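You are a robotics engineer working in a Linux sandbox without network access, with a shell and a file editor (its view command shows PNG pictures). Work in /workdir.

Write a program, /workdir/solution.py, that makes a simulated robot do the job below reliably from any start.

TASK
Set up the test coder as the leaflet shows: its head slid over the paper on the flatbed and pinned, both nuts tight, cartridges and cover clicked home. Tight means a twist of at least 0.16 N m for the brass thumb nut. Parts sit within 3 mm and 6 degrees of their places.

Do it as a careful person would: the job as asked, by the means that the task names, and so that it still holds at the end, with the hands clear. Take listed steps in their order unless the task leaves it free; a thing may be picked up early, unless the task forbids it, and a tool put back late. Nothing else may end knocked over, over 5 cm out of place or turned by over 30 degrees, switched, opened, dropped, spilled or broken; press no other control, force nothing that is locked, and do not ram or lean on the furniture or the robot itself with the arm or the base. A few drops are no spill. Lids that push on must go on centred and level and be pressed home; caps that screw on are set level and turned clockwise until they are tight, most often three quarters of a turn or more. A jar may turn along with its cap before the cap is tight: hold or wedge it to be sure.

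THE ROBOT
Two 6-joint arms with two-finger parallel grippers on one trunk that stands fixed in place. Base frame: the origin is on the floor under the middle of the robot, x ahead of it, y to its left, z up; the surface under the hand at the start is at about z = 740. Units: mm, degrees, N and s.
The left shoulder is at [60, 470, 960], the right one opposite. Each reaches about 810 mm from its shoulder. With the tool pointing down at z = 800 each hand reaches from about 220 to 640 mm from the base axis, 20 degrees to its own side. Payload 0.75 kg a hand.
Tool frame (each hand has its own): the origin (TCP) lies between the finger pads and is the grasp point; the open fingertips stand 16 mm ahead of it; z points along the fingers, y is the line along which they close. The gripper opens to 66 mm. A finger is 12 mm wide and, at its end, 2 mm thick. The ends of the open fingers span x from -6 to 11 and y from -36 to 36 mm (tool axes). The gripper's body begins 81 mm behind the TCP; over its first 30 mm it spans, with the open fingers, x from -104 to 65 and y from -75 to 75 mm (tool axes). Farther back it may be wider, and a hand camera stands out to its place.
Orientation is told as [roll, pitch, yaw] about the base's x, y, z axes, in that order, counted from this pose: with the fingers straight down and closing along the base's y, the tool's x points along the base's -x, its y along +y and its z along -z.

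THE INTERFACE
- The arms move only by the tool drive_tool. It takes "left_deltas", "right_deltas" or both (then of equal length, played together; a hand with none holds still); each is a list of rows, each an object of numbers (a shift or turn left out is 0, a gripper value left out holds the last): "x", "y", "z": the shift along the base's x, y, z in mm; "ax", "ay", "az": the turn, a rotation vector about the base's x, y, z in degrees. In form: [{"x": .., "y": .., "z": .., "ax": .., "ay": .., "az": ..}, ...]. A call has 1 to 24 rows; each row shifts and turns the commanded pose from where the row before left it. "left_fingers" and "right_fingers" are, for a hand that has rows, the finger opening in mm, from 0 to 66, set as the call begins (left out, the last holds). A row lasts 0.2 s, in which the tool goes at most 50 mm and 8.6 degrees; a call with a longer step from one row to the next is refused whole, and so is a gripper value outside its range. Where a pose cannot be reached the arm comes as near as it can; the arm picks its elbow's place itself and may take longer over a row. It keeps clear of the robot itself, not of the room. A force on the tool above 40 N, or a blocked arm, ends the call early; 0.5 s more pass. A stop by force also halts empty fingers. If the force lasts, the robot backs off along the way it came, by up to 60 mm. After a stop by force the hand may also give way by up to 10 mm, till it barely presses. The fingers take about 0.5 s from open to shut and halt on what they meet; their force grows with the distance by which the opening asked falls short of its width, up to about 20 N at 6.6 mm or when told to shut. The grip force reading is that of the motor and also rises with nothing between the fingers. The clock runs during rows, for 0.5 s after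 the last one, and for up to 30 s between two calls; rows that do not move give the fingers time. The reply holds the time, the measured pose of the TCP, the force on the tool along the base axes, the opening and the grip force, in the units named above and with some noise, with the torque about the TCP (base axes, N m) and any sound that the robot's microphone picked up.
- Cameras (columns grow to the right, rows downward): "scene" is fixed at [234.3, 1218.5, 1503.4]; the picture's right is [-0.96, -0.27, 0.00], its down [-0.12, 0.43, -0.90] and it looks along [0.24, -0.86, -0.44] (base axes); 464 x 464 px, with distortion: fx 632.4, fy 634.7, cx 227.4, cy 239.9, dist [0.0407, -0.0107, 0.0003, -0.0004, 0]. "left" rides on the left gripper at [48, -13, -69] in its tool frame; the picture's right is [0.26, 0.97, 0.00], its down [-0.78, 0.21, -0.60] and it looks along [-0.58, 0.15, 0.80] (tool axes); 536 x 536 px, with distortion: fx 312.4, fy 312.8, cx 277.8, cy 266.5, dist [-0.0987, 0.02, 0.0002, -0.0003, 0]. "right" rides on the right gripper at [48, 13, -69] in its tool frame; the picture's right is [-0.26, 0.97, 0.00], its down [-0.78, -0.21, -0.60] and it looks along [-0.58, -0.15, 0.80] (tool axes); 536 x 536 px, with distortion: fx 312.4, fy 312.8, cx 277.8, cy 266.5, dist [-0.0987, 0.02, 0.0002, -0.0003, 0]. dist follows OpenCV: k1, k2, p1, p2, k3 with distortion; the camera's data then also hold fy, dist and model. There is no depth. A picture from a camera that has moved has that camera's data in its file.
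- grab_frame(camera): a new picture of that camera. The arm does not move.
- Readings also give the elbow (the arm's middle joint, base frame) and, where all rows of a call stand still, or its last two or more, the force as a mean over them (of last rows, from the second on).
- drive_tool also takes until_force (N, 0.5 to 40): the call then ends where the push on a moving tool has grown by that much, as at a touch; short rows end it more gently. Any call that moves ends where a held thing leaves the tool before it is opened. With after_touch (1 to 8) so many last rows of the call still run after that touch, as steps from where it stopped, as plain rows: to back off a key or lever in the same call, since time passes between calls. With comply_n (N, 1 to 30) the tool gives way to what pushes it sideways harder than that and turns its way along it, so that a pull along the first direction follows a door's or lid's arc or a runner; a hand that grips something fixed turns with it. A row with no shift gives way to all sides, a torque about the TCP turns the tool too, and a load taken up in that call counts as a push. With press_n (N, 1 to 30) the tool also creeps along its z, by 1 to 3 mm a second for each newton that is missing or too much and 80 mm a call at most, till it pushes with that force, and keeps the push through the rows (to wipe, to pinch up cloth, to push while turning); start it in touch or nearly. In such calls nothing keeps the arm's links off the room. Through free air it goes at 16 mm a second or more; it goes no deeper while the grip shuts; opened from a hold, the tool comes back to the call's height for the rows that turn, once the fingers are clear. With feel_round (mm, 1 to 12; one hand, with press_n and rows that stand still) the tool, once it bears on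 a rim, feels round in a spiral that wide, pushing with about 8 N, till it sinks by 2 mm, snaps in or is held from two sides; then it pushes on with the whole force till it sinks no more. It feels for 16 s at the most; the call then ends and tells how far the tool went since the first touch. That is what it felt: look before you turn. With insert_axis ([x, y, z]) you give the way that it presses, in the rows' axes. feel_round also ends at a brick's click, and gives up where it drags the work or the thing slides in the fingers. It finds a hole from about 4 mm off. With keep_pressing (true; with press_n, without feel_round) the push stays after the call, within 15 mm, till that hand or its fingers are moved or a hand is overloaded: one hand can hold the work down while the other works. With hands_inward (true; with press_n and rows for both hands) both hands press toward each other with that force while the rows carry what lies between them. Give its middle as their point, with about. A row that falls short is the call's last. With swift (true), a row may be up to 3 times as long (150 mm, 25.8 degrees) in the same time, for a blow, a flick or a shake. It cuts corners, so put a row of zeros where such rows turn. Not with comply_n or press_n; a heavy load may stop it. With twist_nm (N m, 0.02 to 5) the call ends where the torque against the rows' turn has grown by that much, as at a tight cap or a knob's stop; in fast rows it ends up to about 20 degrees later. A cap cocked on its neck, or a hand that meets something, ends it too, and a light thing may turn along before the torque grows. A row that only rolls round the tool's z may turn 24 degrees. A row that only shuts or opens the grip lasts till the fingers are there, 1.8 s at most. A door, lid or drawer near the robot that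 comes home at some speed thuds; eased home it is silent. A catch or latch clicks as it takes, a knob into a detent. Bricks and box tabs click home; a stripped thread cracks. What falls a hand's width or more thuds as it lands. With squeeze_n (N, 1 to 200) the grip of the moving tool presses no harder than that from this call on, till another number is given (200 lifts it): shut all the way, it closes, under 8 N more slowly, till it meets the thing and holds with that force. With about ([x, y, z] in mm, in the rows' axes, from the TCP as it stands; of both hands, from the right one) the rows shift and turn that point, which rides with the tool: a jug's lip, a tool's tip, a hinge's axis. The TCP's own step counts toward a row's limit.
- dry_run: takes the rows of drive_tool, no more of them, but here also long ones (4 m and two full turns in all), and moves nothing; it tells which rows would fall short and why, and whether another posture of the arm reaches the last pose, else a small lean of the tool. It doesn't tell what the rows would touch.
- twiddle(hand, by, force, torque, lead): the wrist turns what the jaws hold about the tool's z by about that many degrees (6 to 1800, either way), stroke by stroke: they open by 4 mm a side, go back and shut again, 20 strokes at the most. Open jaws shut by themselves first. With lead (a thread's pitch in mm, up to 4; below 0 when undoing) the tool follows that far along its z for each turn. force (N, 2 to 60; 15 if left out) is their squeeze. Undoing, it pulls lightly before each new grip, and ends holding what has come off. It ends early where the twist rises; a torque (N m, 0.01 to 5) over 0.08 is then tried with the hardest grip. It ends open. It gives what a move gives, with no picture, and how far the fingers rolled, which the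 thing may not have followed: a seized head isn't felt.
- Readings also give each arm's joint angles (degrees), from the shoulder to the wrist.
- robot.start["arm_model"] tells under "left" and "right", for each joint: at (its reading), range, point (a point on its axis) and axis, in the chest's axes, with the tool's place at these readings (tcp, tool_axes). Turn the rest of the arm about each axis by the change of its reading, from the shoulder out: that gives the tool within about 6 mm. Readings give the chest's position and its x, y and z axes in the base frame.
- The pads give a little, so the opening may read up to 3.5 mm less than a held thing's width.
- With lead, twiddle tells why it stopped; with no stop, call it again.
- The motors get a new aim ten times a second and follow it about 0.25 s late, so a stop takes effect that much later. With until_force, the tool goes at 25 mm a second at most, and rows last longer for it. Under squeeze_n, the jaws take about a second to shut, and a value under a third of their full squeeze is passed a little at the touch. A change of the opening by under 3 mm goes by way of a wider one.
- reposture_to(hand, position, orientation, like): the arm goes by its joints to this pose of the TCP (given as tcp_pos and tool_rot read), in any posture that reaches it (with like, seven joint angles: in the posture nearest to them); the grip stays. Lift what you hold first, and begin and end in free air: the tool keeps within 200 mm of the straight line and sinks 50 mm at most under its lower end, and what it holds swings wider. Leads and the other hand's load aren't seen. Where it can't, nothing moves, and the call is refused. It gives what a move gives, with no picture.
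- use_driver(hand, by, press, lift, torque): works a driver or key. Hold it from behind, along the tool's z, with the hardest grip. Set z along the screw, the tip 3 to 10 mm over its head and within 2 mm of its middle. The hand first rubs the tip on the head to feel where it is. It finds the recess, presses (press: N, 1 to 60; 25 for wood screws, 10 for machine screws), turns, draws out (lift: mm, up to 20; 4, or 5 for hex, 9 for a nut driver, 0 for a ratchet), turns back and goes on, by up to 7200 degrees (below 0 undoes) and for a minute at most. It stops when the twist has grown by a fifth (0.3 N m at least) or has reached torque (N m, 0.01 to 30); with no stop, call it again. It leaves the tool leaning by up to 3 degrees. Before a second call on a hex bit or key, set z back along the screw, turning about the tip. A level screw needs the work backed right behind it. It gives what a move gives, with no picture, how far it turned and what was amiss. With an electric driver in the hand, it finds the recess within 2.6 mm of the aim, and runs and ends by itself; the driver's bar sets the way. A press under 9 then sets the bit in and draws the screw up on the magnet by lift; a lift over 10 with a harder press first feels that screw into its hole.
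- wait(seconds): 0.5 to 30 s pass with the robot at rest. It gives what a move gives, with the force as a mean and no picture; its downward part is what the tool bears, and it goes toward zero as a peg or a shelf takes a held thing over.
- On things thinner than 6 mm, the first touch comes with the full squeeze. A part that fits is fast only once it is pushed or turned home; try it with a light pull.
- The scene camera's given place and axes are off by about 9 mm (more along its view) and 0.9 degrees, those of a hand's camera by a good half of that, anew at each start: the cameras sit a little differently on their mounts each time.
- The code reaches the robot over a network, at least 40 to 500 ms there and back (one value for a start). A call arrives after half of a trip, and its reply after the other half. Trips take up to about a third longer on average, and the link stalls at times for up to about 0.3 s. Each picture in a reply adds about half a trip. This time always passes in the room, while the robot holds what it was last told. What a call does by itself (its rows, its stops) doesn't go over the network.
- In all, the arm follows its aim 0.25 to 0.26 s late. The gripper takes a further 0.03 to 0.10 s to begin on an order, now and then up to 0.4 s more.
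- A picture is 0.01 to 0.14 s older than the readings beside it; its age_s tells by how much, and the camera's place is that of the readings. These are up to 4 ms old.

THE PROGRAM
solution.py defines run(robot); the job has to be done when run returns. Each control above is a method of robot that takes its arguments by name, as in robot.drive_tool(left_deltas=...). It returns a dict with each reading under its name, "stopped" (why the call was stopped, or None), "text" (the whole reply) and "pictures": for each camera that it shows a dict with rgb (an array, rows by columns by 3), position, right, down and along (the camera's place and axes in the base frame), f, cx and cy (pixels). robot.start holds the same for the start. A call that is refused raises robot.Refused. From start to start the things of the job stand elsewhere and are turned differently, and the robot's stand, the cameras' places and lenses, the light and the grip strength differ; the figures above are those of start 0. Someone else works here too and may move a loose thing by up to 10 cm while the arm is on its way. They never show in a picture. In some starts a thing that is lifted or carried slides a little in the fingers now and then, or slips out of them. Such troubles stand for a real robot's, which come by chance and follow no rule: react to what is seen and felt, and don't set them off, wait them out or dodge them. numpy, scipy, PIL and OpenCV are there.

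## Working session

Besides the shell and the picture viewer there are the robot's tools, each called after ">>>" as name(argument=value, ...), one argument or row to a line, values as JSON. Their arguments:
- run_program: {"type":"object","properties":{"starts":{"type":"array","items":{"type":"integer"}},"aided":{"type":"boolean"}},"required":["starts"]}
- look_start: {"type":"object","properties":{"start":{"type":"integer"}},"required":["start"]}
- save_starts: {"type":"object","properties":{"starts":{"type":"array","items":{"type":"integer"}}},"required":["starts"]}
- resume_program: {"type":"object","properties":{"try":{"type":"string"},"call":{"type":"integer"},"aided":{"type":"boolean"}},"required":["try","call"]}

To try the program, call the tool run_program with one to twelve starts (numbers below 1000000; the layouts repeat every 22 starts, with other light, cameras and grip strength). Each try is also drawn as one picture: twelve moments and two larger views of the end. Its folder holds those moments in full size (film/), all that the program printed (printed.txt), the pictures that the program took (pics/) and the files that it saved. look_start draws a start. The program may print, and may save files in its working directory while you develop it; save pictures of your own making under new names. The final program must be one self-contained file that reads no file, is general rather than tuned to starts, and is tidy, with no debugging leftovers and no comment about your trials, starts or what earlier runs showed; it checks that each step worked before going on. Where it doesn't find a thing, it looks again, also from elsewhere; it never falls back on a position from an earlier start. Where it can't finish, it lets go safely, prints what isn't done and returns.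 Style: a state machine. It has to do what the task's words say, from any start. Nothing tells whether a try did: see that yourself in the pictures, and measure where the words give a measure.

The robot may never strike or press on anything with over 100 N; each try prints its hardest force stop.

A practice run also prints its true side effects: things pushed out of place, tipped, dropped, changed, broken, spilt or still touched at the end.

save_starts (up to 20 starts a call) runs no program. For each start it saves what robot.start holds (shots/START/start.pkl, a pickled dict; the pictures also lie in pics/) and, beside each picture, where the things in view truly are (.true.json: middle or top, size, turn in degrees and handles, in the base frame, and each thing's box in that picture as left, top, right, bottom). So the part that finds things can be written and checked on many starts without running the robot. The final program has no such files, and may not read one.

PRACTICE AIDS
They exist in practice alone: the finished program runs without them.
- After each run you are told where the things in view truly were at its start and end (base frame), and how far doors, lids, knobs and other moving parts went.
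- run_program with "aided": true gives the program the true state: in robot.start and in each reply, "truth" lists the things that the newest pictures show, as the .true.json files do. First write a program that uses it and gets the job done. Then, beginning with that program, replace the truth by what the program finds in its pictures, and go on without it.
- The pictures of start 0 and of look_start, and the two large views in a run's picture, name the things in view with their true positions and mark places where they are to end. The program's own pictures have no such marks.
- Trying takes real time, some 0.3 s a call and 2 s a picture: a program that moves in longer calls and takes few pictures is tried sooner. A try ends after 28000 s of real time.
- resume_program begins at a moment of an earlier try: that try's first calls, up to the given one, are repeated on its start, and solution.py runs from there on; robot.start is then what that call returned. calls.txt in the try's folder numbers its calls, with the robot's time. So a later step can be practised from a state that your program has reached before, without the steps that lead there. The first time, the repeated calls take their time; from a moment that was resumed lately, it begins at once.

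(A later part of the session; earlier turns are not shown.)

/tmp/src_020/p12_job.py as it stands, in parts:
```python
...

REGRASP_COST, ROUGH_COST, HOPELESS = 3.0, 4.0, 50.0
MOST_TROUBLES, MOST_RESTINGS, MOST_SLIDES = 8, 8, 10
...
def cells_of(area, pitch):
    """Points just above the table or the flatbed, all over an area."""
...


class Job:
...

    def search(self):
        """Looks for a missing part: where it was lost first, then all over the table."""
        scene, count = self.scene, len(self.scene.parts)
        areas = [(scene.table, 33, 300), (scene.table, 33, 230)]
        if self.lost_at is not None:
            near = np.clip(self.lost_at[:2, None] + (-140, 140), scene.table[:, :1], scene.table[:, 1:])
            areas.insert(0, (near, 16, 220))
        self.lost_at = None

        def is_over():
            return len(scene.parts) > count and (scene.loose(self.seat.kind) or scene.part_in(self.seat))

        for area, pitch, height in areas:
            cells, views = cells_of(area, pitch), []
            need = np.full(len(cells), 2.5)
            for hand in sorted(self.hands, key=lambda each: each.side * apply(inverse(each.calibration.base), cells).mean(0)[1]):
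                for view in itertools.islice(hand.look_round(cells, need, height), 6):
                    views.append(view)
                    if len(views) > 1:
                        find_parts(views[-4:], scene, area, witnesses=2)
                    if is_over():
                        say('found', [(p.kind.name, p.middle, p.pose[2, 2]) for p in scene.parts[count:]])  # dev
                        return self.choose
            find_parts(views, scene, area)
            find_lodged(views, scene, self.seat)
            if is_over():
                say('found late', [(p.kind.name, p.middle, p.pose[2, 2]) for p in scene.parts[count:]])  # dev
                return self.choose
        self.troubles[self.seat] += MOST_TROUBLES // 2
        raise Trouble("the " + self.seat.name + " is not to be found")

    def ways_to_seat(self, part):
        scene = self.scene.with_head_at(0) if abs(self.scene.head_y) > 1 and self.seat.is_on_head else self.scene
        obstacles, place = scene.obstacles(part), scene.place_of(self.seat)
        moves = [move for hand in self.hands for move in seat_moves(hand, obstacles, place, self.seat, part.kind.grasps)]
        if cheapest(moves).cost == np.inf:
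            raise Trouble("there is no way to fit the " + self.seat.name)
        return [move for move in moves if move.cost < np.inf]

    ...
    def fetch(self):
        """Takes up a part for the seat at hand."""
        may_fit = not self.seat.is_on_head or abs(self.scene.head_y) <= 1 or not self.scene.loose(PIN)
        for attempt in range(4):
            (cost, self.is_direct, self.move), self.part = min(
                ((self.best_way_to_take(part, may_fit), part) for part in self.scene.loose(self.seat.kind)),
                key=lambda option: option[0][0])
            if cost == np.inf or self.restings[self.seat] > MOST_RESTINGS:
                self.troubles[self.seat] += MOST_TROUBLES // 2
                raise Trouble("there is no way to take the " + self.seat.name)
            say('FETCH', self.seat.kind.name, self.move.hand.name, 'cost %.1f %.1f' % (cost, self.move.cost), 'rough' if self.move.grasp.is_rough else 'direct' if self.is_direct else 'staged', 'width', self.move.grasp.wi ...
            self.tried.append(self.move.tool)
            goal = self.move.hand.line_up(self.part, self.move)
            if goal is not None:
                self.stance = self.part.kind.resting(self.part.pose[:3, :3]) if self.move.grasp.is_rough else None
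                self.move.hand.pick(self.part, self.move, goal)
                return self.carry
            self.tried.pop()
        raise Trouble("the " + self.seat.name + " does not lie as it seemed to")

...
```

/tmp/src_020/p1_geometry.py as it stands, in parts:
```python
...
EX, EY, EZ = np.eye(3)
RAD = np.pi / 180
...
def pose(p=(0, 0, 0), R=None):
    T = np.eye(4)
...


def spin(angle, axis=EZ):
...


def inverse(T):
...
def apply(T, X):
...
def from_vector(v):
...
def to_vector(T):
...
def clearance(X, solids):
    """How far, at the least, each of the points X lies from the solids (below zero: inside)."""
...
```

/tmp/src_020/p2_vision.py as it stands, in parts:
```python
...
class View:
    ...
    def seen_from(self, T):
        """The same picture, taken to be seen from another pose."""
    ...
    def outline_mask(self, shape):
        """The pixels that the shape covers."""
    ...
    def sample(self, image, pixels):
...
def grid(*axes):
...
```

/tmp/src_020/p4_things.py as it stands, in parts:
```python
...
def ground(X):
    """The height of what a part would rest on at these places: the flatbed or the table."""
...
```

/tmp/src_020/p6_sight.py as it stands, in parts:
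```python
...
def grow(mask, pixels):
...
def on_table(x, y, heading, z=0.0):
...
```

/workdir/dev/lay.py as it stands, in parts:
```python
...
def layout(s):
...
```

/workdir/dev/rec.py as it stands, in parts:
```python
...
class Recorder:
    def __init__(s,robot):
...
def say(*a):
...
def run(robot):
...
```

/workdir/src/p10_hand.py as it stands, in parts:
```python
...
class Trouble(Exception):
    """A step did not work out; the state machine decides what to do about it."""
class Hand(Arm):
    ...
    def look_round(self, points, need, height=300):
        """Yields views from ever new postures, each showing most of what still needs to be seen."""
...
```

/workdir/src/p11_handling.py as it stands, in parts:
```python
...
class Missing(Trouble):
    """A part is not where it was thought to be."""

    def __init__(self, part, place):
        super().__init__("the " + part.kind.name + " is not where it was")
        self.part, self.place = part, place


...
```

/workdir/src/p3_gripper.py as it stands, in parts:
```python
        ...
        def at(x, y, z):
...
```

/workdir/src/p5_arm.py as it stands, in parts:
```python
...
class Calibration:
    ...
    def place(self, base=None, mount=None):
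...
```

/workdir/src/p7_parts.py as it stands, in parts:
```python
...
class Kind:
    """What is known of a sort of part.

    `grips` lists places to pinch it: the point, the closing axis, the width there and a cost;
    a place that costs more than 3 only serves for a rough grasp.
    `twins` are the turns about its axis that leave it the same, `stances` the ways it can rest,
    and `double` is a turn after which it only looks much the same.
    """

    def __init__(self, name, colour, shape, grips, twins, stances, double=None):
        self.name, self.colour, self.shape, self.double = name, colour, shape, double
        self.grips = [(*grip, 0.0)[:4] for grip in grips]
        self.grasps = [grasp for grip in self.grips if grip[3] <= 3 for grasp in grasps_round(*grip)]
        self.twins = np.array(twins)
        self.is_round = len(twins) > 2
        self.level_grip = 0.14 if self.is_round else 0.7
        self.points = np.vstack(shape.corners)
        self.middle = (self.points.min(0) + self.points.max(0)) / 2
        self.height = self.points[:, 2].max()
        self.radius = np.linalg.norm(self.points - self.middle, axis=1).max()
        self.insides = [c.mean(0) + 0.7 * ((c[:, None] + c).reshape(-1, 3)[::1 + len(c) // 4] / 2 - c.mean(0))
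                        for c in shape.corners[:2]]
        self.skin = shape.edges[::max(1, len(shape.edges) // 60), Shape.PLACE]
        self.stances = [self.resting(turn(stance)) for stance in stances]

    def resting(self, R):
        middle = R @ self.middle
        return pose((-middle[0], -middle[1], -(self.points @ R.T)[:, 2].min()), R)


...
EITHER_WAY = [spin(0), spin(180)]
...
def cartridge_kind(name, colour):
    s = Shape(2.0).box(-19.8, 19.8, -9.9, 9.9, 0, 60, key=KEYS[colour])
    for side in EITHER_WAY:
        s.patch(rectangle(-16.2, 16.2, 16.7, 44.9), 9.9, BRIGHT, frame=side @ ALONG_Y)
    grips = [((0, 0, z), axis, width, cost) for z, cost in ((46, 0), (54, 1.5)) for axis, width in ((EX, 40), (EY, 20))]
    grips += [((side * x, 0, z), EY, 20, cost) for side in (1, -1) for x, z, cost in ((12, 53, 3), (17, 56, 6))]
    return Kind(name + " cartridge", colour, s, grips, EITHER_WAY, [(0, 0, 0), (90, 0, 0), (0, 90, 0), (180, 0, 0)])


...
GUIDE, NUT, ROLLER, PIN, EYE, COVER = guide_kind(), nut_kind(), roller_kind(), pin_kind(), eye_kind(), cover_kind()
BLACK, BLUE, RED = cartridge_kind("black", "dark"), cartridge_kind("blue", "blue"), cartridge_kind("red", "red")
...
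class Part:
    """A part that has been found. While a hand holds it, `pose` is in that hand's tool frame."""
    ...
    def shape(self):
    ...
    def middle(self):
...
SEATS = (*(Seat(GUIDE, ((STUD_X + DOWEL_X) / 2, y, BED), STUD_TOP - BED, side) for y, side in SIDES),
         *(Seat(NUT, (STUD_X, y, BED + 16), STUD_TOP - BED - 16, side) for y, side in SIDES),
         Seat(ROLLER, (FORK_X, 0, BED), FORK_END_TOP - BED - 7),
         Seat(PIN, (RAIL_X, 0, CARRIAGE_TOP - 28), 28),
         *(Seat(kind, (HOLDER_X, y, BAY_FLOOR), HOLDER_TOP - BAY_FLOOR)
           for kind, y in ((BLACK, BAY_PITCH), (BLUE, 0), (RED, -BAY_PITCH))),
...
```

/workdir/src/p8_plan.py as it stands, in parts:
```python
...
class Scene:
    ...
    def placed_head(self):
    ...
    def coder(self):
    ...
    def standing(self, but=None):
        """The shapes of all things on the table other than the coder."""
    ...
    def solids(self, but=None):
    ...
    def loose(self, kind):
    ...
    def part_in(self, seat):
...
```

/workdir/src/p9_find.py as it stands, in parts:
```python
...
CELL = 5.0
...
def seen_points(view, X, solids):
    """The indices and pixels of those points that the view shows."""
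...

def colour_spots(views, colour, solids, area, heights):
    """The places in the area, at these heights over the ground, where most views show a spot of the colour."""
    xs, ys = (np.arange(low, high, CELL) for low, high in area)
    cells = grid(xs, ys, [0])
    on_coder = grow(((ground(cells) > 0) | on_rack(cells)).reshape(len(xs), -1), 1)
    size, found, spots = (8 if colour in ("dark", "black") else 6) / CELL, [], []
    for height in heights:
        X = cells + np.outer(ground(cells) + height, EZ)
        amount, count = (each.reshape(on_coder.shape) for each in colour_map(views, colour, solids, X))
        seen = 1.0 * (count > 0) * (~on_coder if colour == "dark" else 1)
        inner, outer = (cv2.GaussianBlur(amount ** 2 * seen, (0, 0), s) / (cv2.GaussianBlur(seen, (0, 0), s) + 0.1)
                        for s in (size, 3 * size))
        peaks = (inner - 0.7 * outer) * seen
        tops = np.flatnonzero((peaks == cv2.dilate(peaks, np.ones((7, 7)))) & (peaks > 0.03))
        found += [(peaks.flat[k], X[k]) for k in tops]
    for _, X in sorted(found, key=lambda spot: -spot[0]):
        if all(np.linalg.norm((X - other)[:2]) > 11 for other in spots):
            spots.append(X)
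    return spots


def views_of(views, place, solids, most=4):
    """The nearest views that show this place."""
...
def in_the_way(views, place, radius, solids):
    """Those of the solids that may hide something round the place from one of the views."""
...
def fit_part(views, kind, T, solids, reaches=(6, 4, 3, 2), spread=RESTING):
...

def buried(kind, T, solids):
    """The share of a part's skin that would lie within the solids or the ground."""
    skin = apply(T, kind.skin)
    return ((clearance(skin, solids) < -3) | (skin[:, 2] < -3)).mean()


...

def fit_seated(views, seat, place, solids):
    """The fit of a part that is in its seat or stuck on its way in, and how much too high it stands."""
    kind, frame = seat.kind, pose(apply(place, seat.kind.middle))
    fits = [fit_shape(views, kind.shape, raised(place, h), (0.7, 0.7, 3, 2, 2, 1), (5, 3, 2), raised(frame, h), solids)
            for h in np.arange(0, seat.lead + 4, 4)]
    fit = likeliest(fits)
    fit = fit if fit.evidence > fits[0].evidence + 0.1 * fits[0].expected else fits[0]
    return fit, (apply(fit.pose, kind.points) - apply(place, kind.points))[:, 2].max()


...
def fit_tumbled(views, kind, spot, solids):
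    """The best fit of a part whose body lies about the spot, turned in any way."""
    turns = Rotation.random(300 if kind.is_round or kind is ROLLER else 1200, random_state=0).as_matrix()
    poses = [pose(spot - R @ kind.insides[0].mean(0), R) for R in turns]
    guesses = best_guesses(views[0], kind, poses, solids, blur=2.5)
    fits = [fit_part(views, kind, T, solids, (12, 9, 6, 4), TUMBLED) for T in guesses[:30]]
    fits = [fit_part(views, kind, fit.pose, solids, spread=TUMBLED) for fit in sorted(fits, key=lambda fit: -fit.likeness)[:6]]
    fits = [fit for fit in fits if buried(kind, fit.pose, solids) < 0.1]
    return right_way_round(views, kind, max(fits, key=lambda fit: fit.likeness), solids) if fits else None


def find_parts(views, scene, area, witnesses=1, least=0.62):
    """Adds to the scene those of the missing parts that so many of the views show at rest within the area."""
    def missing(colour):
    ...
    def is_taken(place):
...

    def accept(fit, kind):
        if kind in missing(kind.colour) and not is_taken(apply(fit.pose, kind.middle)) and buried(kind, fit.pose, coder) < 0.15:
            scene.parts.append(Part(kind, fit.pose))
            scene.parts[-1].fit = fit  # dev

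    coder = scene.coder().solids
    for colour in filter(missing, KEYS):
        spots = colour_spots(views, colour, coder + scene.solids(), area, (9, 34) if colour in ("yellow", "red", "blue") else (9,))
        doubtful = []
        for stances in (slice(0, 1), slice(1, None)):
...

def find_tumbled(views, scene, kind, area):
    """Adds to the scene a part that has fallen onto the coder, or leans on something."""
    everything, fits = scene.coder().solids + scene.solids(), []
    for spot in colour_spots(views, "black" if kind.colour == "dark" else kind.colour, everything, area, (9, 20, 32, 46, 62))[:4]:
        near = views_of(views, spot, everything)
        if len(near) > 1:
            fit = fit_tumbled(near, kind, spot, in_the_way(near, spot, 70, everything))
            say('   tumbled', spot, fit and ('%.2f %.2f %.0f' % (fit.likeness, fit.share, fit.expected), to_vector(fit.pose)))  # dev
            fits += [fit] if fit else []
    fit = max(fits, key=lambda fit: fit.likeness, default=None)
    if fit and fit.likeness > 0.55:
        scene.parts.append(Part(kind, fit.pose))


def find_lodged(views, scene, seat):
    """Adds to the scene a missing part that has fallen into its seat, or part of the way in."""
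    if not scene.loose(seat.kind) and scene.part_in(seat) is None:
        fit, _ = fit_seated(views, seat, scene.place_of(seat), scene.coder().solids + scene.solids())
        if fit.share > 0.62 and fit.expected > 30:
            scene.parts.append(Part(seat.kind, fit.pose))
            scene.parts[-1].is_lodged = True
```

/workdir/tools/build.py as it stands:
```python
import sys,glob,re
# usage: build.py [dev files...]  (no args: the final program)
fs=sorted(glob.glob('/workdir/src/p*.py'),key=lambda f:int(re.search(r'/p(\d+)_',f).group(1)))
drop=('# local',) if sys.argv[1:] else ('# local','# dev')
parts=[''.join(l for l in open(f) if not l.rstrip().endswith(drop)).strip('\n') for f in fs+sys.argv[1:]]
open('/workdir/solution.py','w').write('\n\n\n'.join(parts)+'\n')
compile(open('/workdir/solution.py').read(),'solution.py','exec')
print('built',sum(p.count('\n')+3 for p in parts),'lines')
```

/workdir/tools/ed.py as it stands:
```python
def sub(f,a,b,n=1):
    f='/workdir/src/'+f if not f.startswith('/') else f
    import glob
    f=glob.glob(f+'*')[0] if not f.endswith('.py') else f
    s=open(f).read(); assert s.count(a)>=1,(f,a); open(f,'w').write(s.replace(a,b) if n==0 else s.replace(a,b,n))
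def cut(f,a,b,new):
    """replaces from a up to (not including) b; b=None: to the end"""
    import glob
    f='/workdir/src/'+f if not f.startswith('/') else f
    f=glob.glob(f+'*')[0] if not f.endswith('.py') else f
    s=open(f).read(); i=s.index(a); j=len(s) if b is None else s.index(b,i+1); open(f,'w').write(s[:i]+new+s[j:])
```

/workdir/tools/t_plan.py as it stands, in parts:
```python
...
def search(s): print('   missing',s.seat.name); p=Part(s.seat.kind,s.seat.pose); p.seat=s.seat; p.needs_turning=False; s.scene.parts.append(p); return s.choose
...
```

View /workdir/view/a.png

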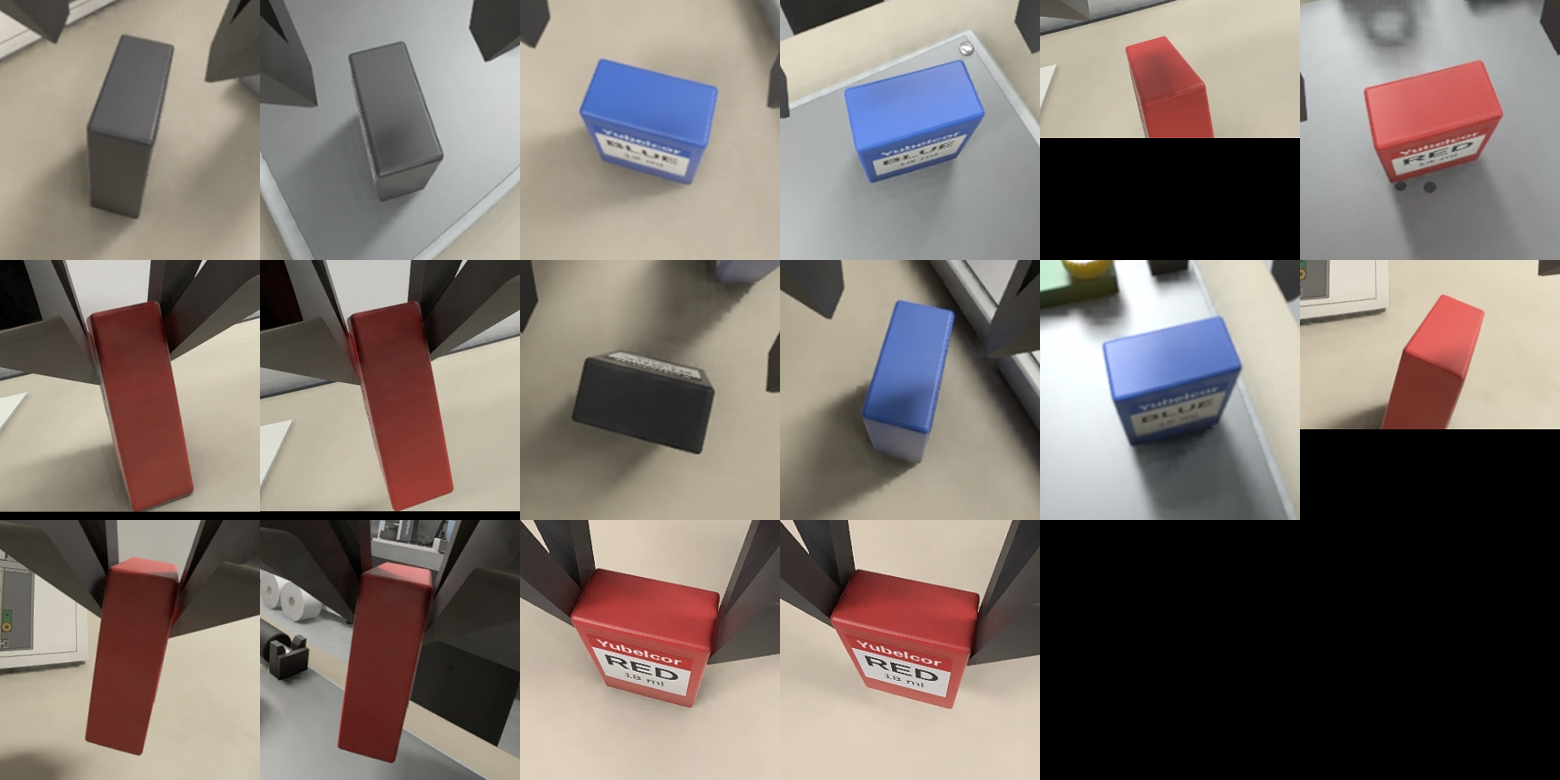

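```bash
cd /workdir; PYTHONPATH=tools python3 - <<'E'
from ed import *
sub('p7_', '''    and `double` is a turn after which it only looks much the same.''', '''    and `double` is a turn after which it looks much the same, save for white `lettering` at some points.''')
sub('p7_', '''stances, double=None):
        self.name, self.colour, self.shape, self.double = name, colour, shape, double''', '''stances, double=None, lettering=None):
        self.name, self.colour, self.shape, self.double, self.lettering = name, colour, shape, double, lettering''')
sub('p7_', '''grips, EITHER_WAY, [(0, 0, 0), (90, 0, 0), (0, 90, 0), (180, 0, 0)])''', '''grips, EITHER_WAY, [(0, 0, 0), (90, 0, 0), (0, 90, 0)],
                pose((0, 0, 60)) @ spin(180, EY), grid(np.arange(-12, 13, 2), (-10, 10), (48.5, 50, 51.5)))''')
cut('p9_', 'def buried(', 'def fit_seated(', '''def skin_gaps(kind, T, solids):
    """How far points on a part's skin would lie from the solids and the table."""
    skin = apply(T, kind.skin)
    return np.minimum(clearance(skin, solids), skin[:, 2])


def right_way_round(views, kind, fit, solids):
    """The fit, or that of the part's double if the views bear that out better."""
    def merit(each):
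        whites = [0.0]
        for view in views if kind.lettering is not None else ():
            _, pixels = seen_points(view, apply(each.pose, kind.lettering), solids + kind.shape.at(each.pose).solids)
            whites += list(np.log(view.sample(view.tones, pixels[None])[0].min(1))) if len(pixels) else []
        return each.evidence - 3 * (skin_gaps(kind, each.pose, solids) < -3).sum() + 100 * np.median(whites)

    if kind.double is None or kind.lettering is not None and fit.pose[2, 2] > 0.9:
        return fit
    return max(fit, fit_part(views, kind, fit.pose @ kind.double, solids), key=merit)


''')
sub('p9_', '100 * np.median(whites)', '100 * np.mean(whites or 0)')
sub('p9_', 'whites = [0.0]', 'whites = []')
sub('p9_', '''def colour_spots(views, colour, solids, area, heights):''', '''def colour_spots(views, colour, solids, area, heights, size):''')
sub('p9_', '''    size, found, spots = (8 if colour in ("dark", "black") else 6) / CELL, [], []''', '''    found, spots = [], []''')
sub('p9_', '''for s in (size, 3 * size))''', '''for s in (size / CELL, 3 * size / CELL))''')
sub('p9_', '''        spots = colour_spots(views, colour, coder + scene.solids(), area, (9, 34) if colour in ("yellow", "red", "blue") else (9,))
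''', '''        heights = (9, 34) if colour in ("yellow", "red", "blue") else (9,)
        spots = colour_spots(views, colour, coder + scene.solids(), area, heights, 8 if colour == "dark" else 6)
''')
sub('p9_', '''        if kind in missing(kind.colour) and not is_taken(apply(fit.pose, kind.middle)) and buried(kind, fit.pose, coder) < 0.15:
''', '''        is_free = not is_taken(apply(fit.pose, kind.middle)) and (skin_gaps(kind, fit.pose, coder) < -3).mean() < 0.15
        if is_free and kind in missing(kind.colour):
''')
sub('p9_', '''    fits = [fit for fit in fits if buried(kind, fit.pose, solids) < 0.1]
''', '''    fits = [fit for fit in fits if fit.expected > 40 and -3 < np.percentile(skin_gaps(kind, fit.pose, solids), 5) < 4]
''')
cut('p9_', 'def find_tumbled(', 'def find_lodged(', '''def find_tumbled(views, scene, kind, area):
    """Adds to the scene a part that has fallen onto the coder, or leans on something."""
    everything, fits = scene.coder().solids + scene.solids(), []
    known = sum(scene.standing(), scene.placed_head())
    views = [view.seen_from(view.pose) for view in views]
    for view in views:
        view.blind = view.blind | grow(view.outline_mask(known), 2)
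    for spot in colour_spots(views, "black" if kind.colour == "dark" else kind.colour, everything, area,
                             (9, 20, 32, 46), max(6, kind.radius / 5))[:4]:
        near = views_of(views, spot, everything)
        if len(near) > 1:
            fits.append(fit_tumbled(near, kind, spot, in_the_way(near, spot, 70, everything)))
            fit = fits[-1]; say('   tumbled', spot, fit and ('%.2f %.2f %.0f' % (fit.likeness, fit.share, fit.expected), to_vector(fit.pose)))  # dev
    fit = max(filter(None, fits), key=lambda fit: fit.likeness, default=None)
    if fit and fit.likeness > 0.6:
        scene.parts.append(Part(kind, rolled_level(fit.pose) if kind is ROLLER else fit.pose))


def rolled_level(T):
    """A roller's pose, turned about its axle so that the axis of its grip is level."""
    axle = T @ pose(ROLLER.middle)
    return axle @ spin(np.arctan2(T[2, 0], T[2, 2]) / RAD, EY) @ pose(-ROLLER.middle)


''')
E
python3 - <<'E'
import sys; sys.path.insert(0,'/workdir/dev')
from data import *
T=from_vector((1,2,3,20,70,40)); U=rolled_level(T); print(U[:3,:3].round(2)*100, T[:3,1]*100, apply(T,ROLLER.middle), apply(U,ROLLER.middle), ROLLER.middle)
E
(timeout 560 python3 tools/t_tumble.py a 0 1 2 3 10 > /tmp/a.txt 2>&1 & timeout 560 python3 tools/t_tumble.py b 5 6 8 9 11 > /tmp/b.txt 2>&1; wait); cat /tmp/a.txt /tmp/b.txt | cut -c1-150
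```

```text
[[ 93. -30.  22.]
 [ 37.  75. -55.]
 [ -0.  60.  80.]] [-30.   74.5  59.6] [11.3  3.3  6.6] [11.3  3.3  6.6] [ 0.  0. 11.]
020_start17 photo eye 4 views; true (-55, -30, 35)
   tumbled [-45.  -30.   42.9] ('0.70 0.72 213', array([-78.9, -28.8,  31.8, 115.1,   3.9, 127.9]))
  => middle off [ 0.4 -0.2 -0.5] axis [ 1.  -0.1  0.1] t 8
020_start18 roller 4 views; true (61.5, -250, 20)
   tumbled [  61.5 -225.    20. ] ('0.76 0.81 416', array([  64.2, -247.7,   31.2,    0. , -164.7,    0.2]))
   tumbled [ 101.5 -210.     9. ] None
   tumbled [ 101.5 -280.     9. ] None
   tumbled [ 116.5 -290.    20. ] ('0.46 0.47 213', array([  95.6, -263.5,   23.5, -129.3,  -16.5,  113.1]))
  => middle off [-0.2  2.3  0.6] axis [-0.  0.  1.] t 26
020_start18 cover 8 views; true (0, 0, 0)
   tumbled [ 70.  135.   31.9] None
   tumbled [-95.   60.   31.9] None
   tumbled [ 65.  120.   42.9] None
   tumbled [155.  50.   9.] None
  => none t 67
020_start17 black cartridge 4 views; true (0, 0, 0)
   tumbled [25.  50.  42.9] None
   tumbled [155.  70.  20.] None
   tumbled [135. -45.  20.] None
   tumbled [125.  -50.   54.9] ('0.35 0.44 56', array([130.4, -42.1,  40.2,  -9.9, -53.7,  -1.2]))
  => none t 38
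020_start17 cover 4 views; true [34.4 -0.2 93.7]
   tumbled [34.4 49.8 31.9] None
   tumbled [134.4 -45.2  20. ] None
   tumbled [19.4 49.8 42.9] None
  => none t 42
020_start3 cover 2 views; true [34.4  0.1 93.7]
   tumbled [ 109.4 -114.9   31.9] None
   tumbled [104.4 -99.9  54.9] None
   tumbled [29.4 75.1 42.9] None
  => none t 46
020_start6 photo eye 2 views; true [34.4 57.4 66.6]
   tumbled [ 59.4 107.4  31.9] None
   tumbled [49.4 97.4 42.9] None
  => none t 9
020_start7 thumb nut 2 views; true [-54.6  61.1  47.5]
   tumbled [-69.6  61.1  42.9] ('0.27 0.39 50', array([ -74.5,   49.9,   51.7, -130.9,  -24. ,  -66.6]))
  => none t 5
020_start7 paper guide 2 views; true [-38.6 -61.1  30.9]
   tumbled [-28.6 -51.1  54.9] ('0.80 0.82 145', array([-38.4, -61.1,  23.1,   1.2,  -2.8,   1.2]))
  => middle off [-0.2 -0.2  0.2] axis [-0. -0.  1.] t 11
020_start17 roller 4 views; true [-96.7   0.   33.9]
   tumbled [-96.7 -20.   31.9] ('0.82 0.83 421', array([-89.9,  -3.1,  42.3, 170.5,  -0.2, -57.2]))
   tumbled [-96.7  35.   42.9] ('0.82 0.82 414', array([-106.3,    3.8,   38.4,  153.4,    0. ,   93.9]))
  => middle off [ 0.2 -3.1 -0.3] axis [0. 0. 1.] t 25
```

```bash
cd /workdir; PYTHONPATH=tools python3 - <<'E'
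from ed import *
sub('p12_', 'REGRASP_COST, ROUGH_COST, HOPELESS = 3.0, 4.0, 50.0', 'REGRASP_COST, ROUGH_COST, HOPELESS = 3.0, 4.0, 34.0')
cut('p12_', '    def search(self):', '    def ways_to_seat', '''    def search(self):
        """Looks for a missing part: where it was lost first, then all over the table."""
        scene, count = self.scene, len(self.scene.parts)
        areas = [(scene.table, 33, 300), (scene.table, 33, 230)]
        if self.lost_at is not None:
            near = np.clip(self.lost_at[:2, None] + (-140, 140), scene.table[:, :1], scene.table[:, 1:])
            areas.insert(0, (near, 16, 220))
        self.lost_at = None

        def is_over():
            return len(scene.parts) > count and (scene.loose(self.seat.kind) or scene.part_in(self.seat))

        for area, pitch, height in areas:
            cells, views = cells_of(area, pitch), []
            need = np.full(len(cells), 2.5)
            for hand in sorted(self.hands, key=lambda each: each.side * apply(inverse(each.calibration.base), cells).mean(0)[1]):
                for view in itertools.islice(hand.look_round(cells, need, height), 6):
                    views.append(view)
                    find_parts(views[-4:], scene, area, witnesses=2)
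                    if is_over():
                        say('found', [(p.kind.name, p.middle, p.pose[2, 2]) for p in scene.parts[count:]])  # dev
                        return self.choose
            for find in (find_lodged, find_tumbled, find_parts):
                find(views, scene, area, *[self.seat][:find is not find_parts])
                if is_over():
                    say('found late', find.__name__, [(p.kind.name, p.middle, p.pose[2, 2]) for p in scene.parts[count:]])  # dev
                    return self.choose
        self.troubles[self.seat] += MOST_TROUBLES // 2
        raise Trouble("the " + self.seat.name + " is not to be found")

''')
sub('p12_', '''            for find in (find_lodged, find_tumbled, find_parts):
                find(views, scene, area, *[self.seat][:find is not find_parts])
                if is_over():
                    say('found late', find.__name__, [(p.kind.name, p.middle, p.pose[2, 2]) for p in scene.parts[count:]])  # dev
                    return self.choose
''', '''            find_parts(views, scene, area)
            if not is_over():
                find_lodged(views, scene, self.seat)
            if not is_over():
                find_tumbled(views, scene, self.seat.kind, area)
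            if is_over():
                say('found late', [(p.kind.name, p.middle, p.pose[2, 2]) for p in scene.parts[count:]])  # dev
                return self.choose
''')
sub('p12_', '''                    find_parts(views[-4:], scene, area, witnesses=2)
''', '''                    if len(views) > 1:
                        find_parts(views[-4:], scene, area, witnesses=2)
''')
sub('p12_', '''            if cost == np.inf or self.restings[self.seat] > MOST_RESTINGS:
                self.troubles[self.seat] += MOST_TROUBLES // 2
                raise Trouble("there is no way to take the " + self.seat.name)
''', '''            if cost == np.inf or self.restings[self.seat] > MOST_RESTINGS:
                self.troubles[self.seat] += MOST_TROUBLES // 2
                raise Missing(self.part, self.part.middle, "cannot be taken where it seems to lie")
''')
sub('p11_', '''    def __init__(self, part, place):
        super().__init__("the " + part.kind.name + " is not where it was")''', '''    def __init__(self, part, place, complaint="is not where it was"):
        super().__init__("the " + part.kind.name + " " + complaint)''')
E
cat > tools/t_drop.py <<'E'
# a part lies somewhere after a fall: can the planner get it to its seat?
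from t_plan import *
out=[]
p12_job.say=lambda *a: out.append({'FETCH':lambda:' | '+a[2][0].upper()+a[3].split()[-1]+('~' if a[4]=='rough' else ''),'FIT':lambda:' fit','TROUBLE':lambda:' !!'+str(a[1])[-30:]}.get(a[0],lambda:'')())
def missing(s): raise SystemExit
def drop(n):
    rng=np.random.default_rng(n); s=int(rng.integers(22)); sc,hands,M=layout(s); i=int(rng.integers(len(SEATS))); seat=SEATS[i]
    job=Job(hands[0].robot); job.scene=sc; sc.is_found=True; job.unchecked=[]
    for h in job.hands: h.scene=sc; h.calibration.place(pose(-M))
    for x in SEATS[:i]:
        if not sc.loose(x.kind): sc.parts.append(Part(x.kind,x.pose))
        p=sc.loose(x.kind)[0]; p.pose,p.seat,p.needs_turning=x.pose,x,False
    if i>=5: sc.head_y=0
    if not sc.loose(seat.kind): return
    p=sc.loose(seat.kind)[0]; k=p.kind; start=p.middle
    for o in sc.loose(k)[1:]: o.kind=type(k).__new__(type(k)); o.kind.__dict__=k.__dict__
    while True:
        c=start+rng.uniform()*(seat.pose[:3,3]-start)+rng.normal(size=3)*25; j=int(rng.integers(len(k.stances)))
        if k in(EYE,BLACK,BLUE,RED): j=1 if rng.uniform()<.75 else j
        if k is PIN: j=0
        T=on_table(c[0],c[1],rng.uniform(0,360),ground(c))@k.stances[j]
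        if clearance(apply(T,k.skin)+EZ*.5,sc.coder().solids+sc.solids(p)).min()>0 and c[0]>-150: break
    p.pose=T; out.clear(); t=time.time()
    job.open_seats=lambda:[seat] if sc.part_in(seat) is None else []; job.survey=job.choose; job.search=lambda:job.report; job.inspect=lambda:None; job.report=lambda:None
    job.run(); print(n,'L%d'%s,k.name[:9],'stance',j,p.middle.round() if 0 else apply(T,k.middle).round(),''.join(out),'OK' if sc.part_in(seat) else 'FAIL','t=%.0f'%(time.time()-t),flush=True)
    return job,T
if __name__=='__main__':
    for n in (range(*map(int,sys.argv[1].split(':'))) if ':' in sys.argv[1] else map(int,sys.argv[1:])): drop(n)
E
python3 tools/build.py dev/rec.py && python3 -c "import solution"; cd tools; (nohup sh -c "python3 t_plan.py $(seq -s ' ' 0 21) > /tmp/plan.txt 2>&1" >/dev/null 2>&1 &) ; (nohup sh -c "python3 t_drop.py 0:120 > /tmp/drop.txt 2>&1" >/dev/null 2>&1 &); sleep 60; cat /tmp/plan.txt /tmp/drop.txt | cut -c1-250
```

```text
built 2641 lines
0 L18 blue cart stance 2 [-30. 193.  43.]  | L2.7 | L0.1 fit OK t=6
```

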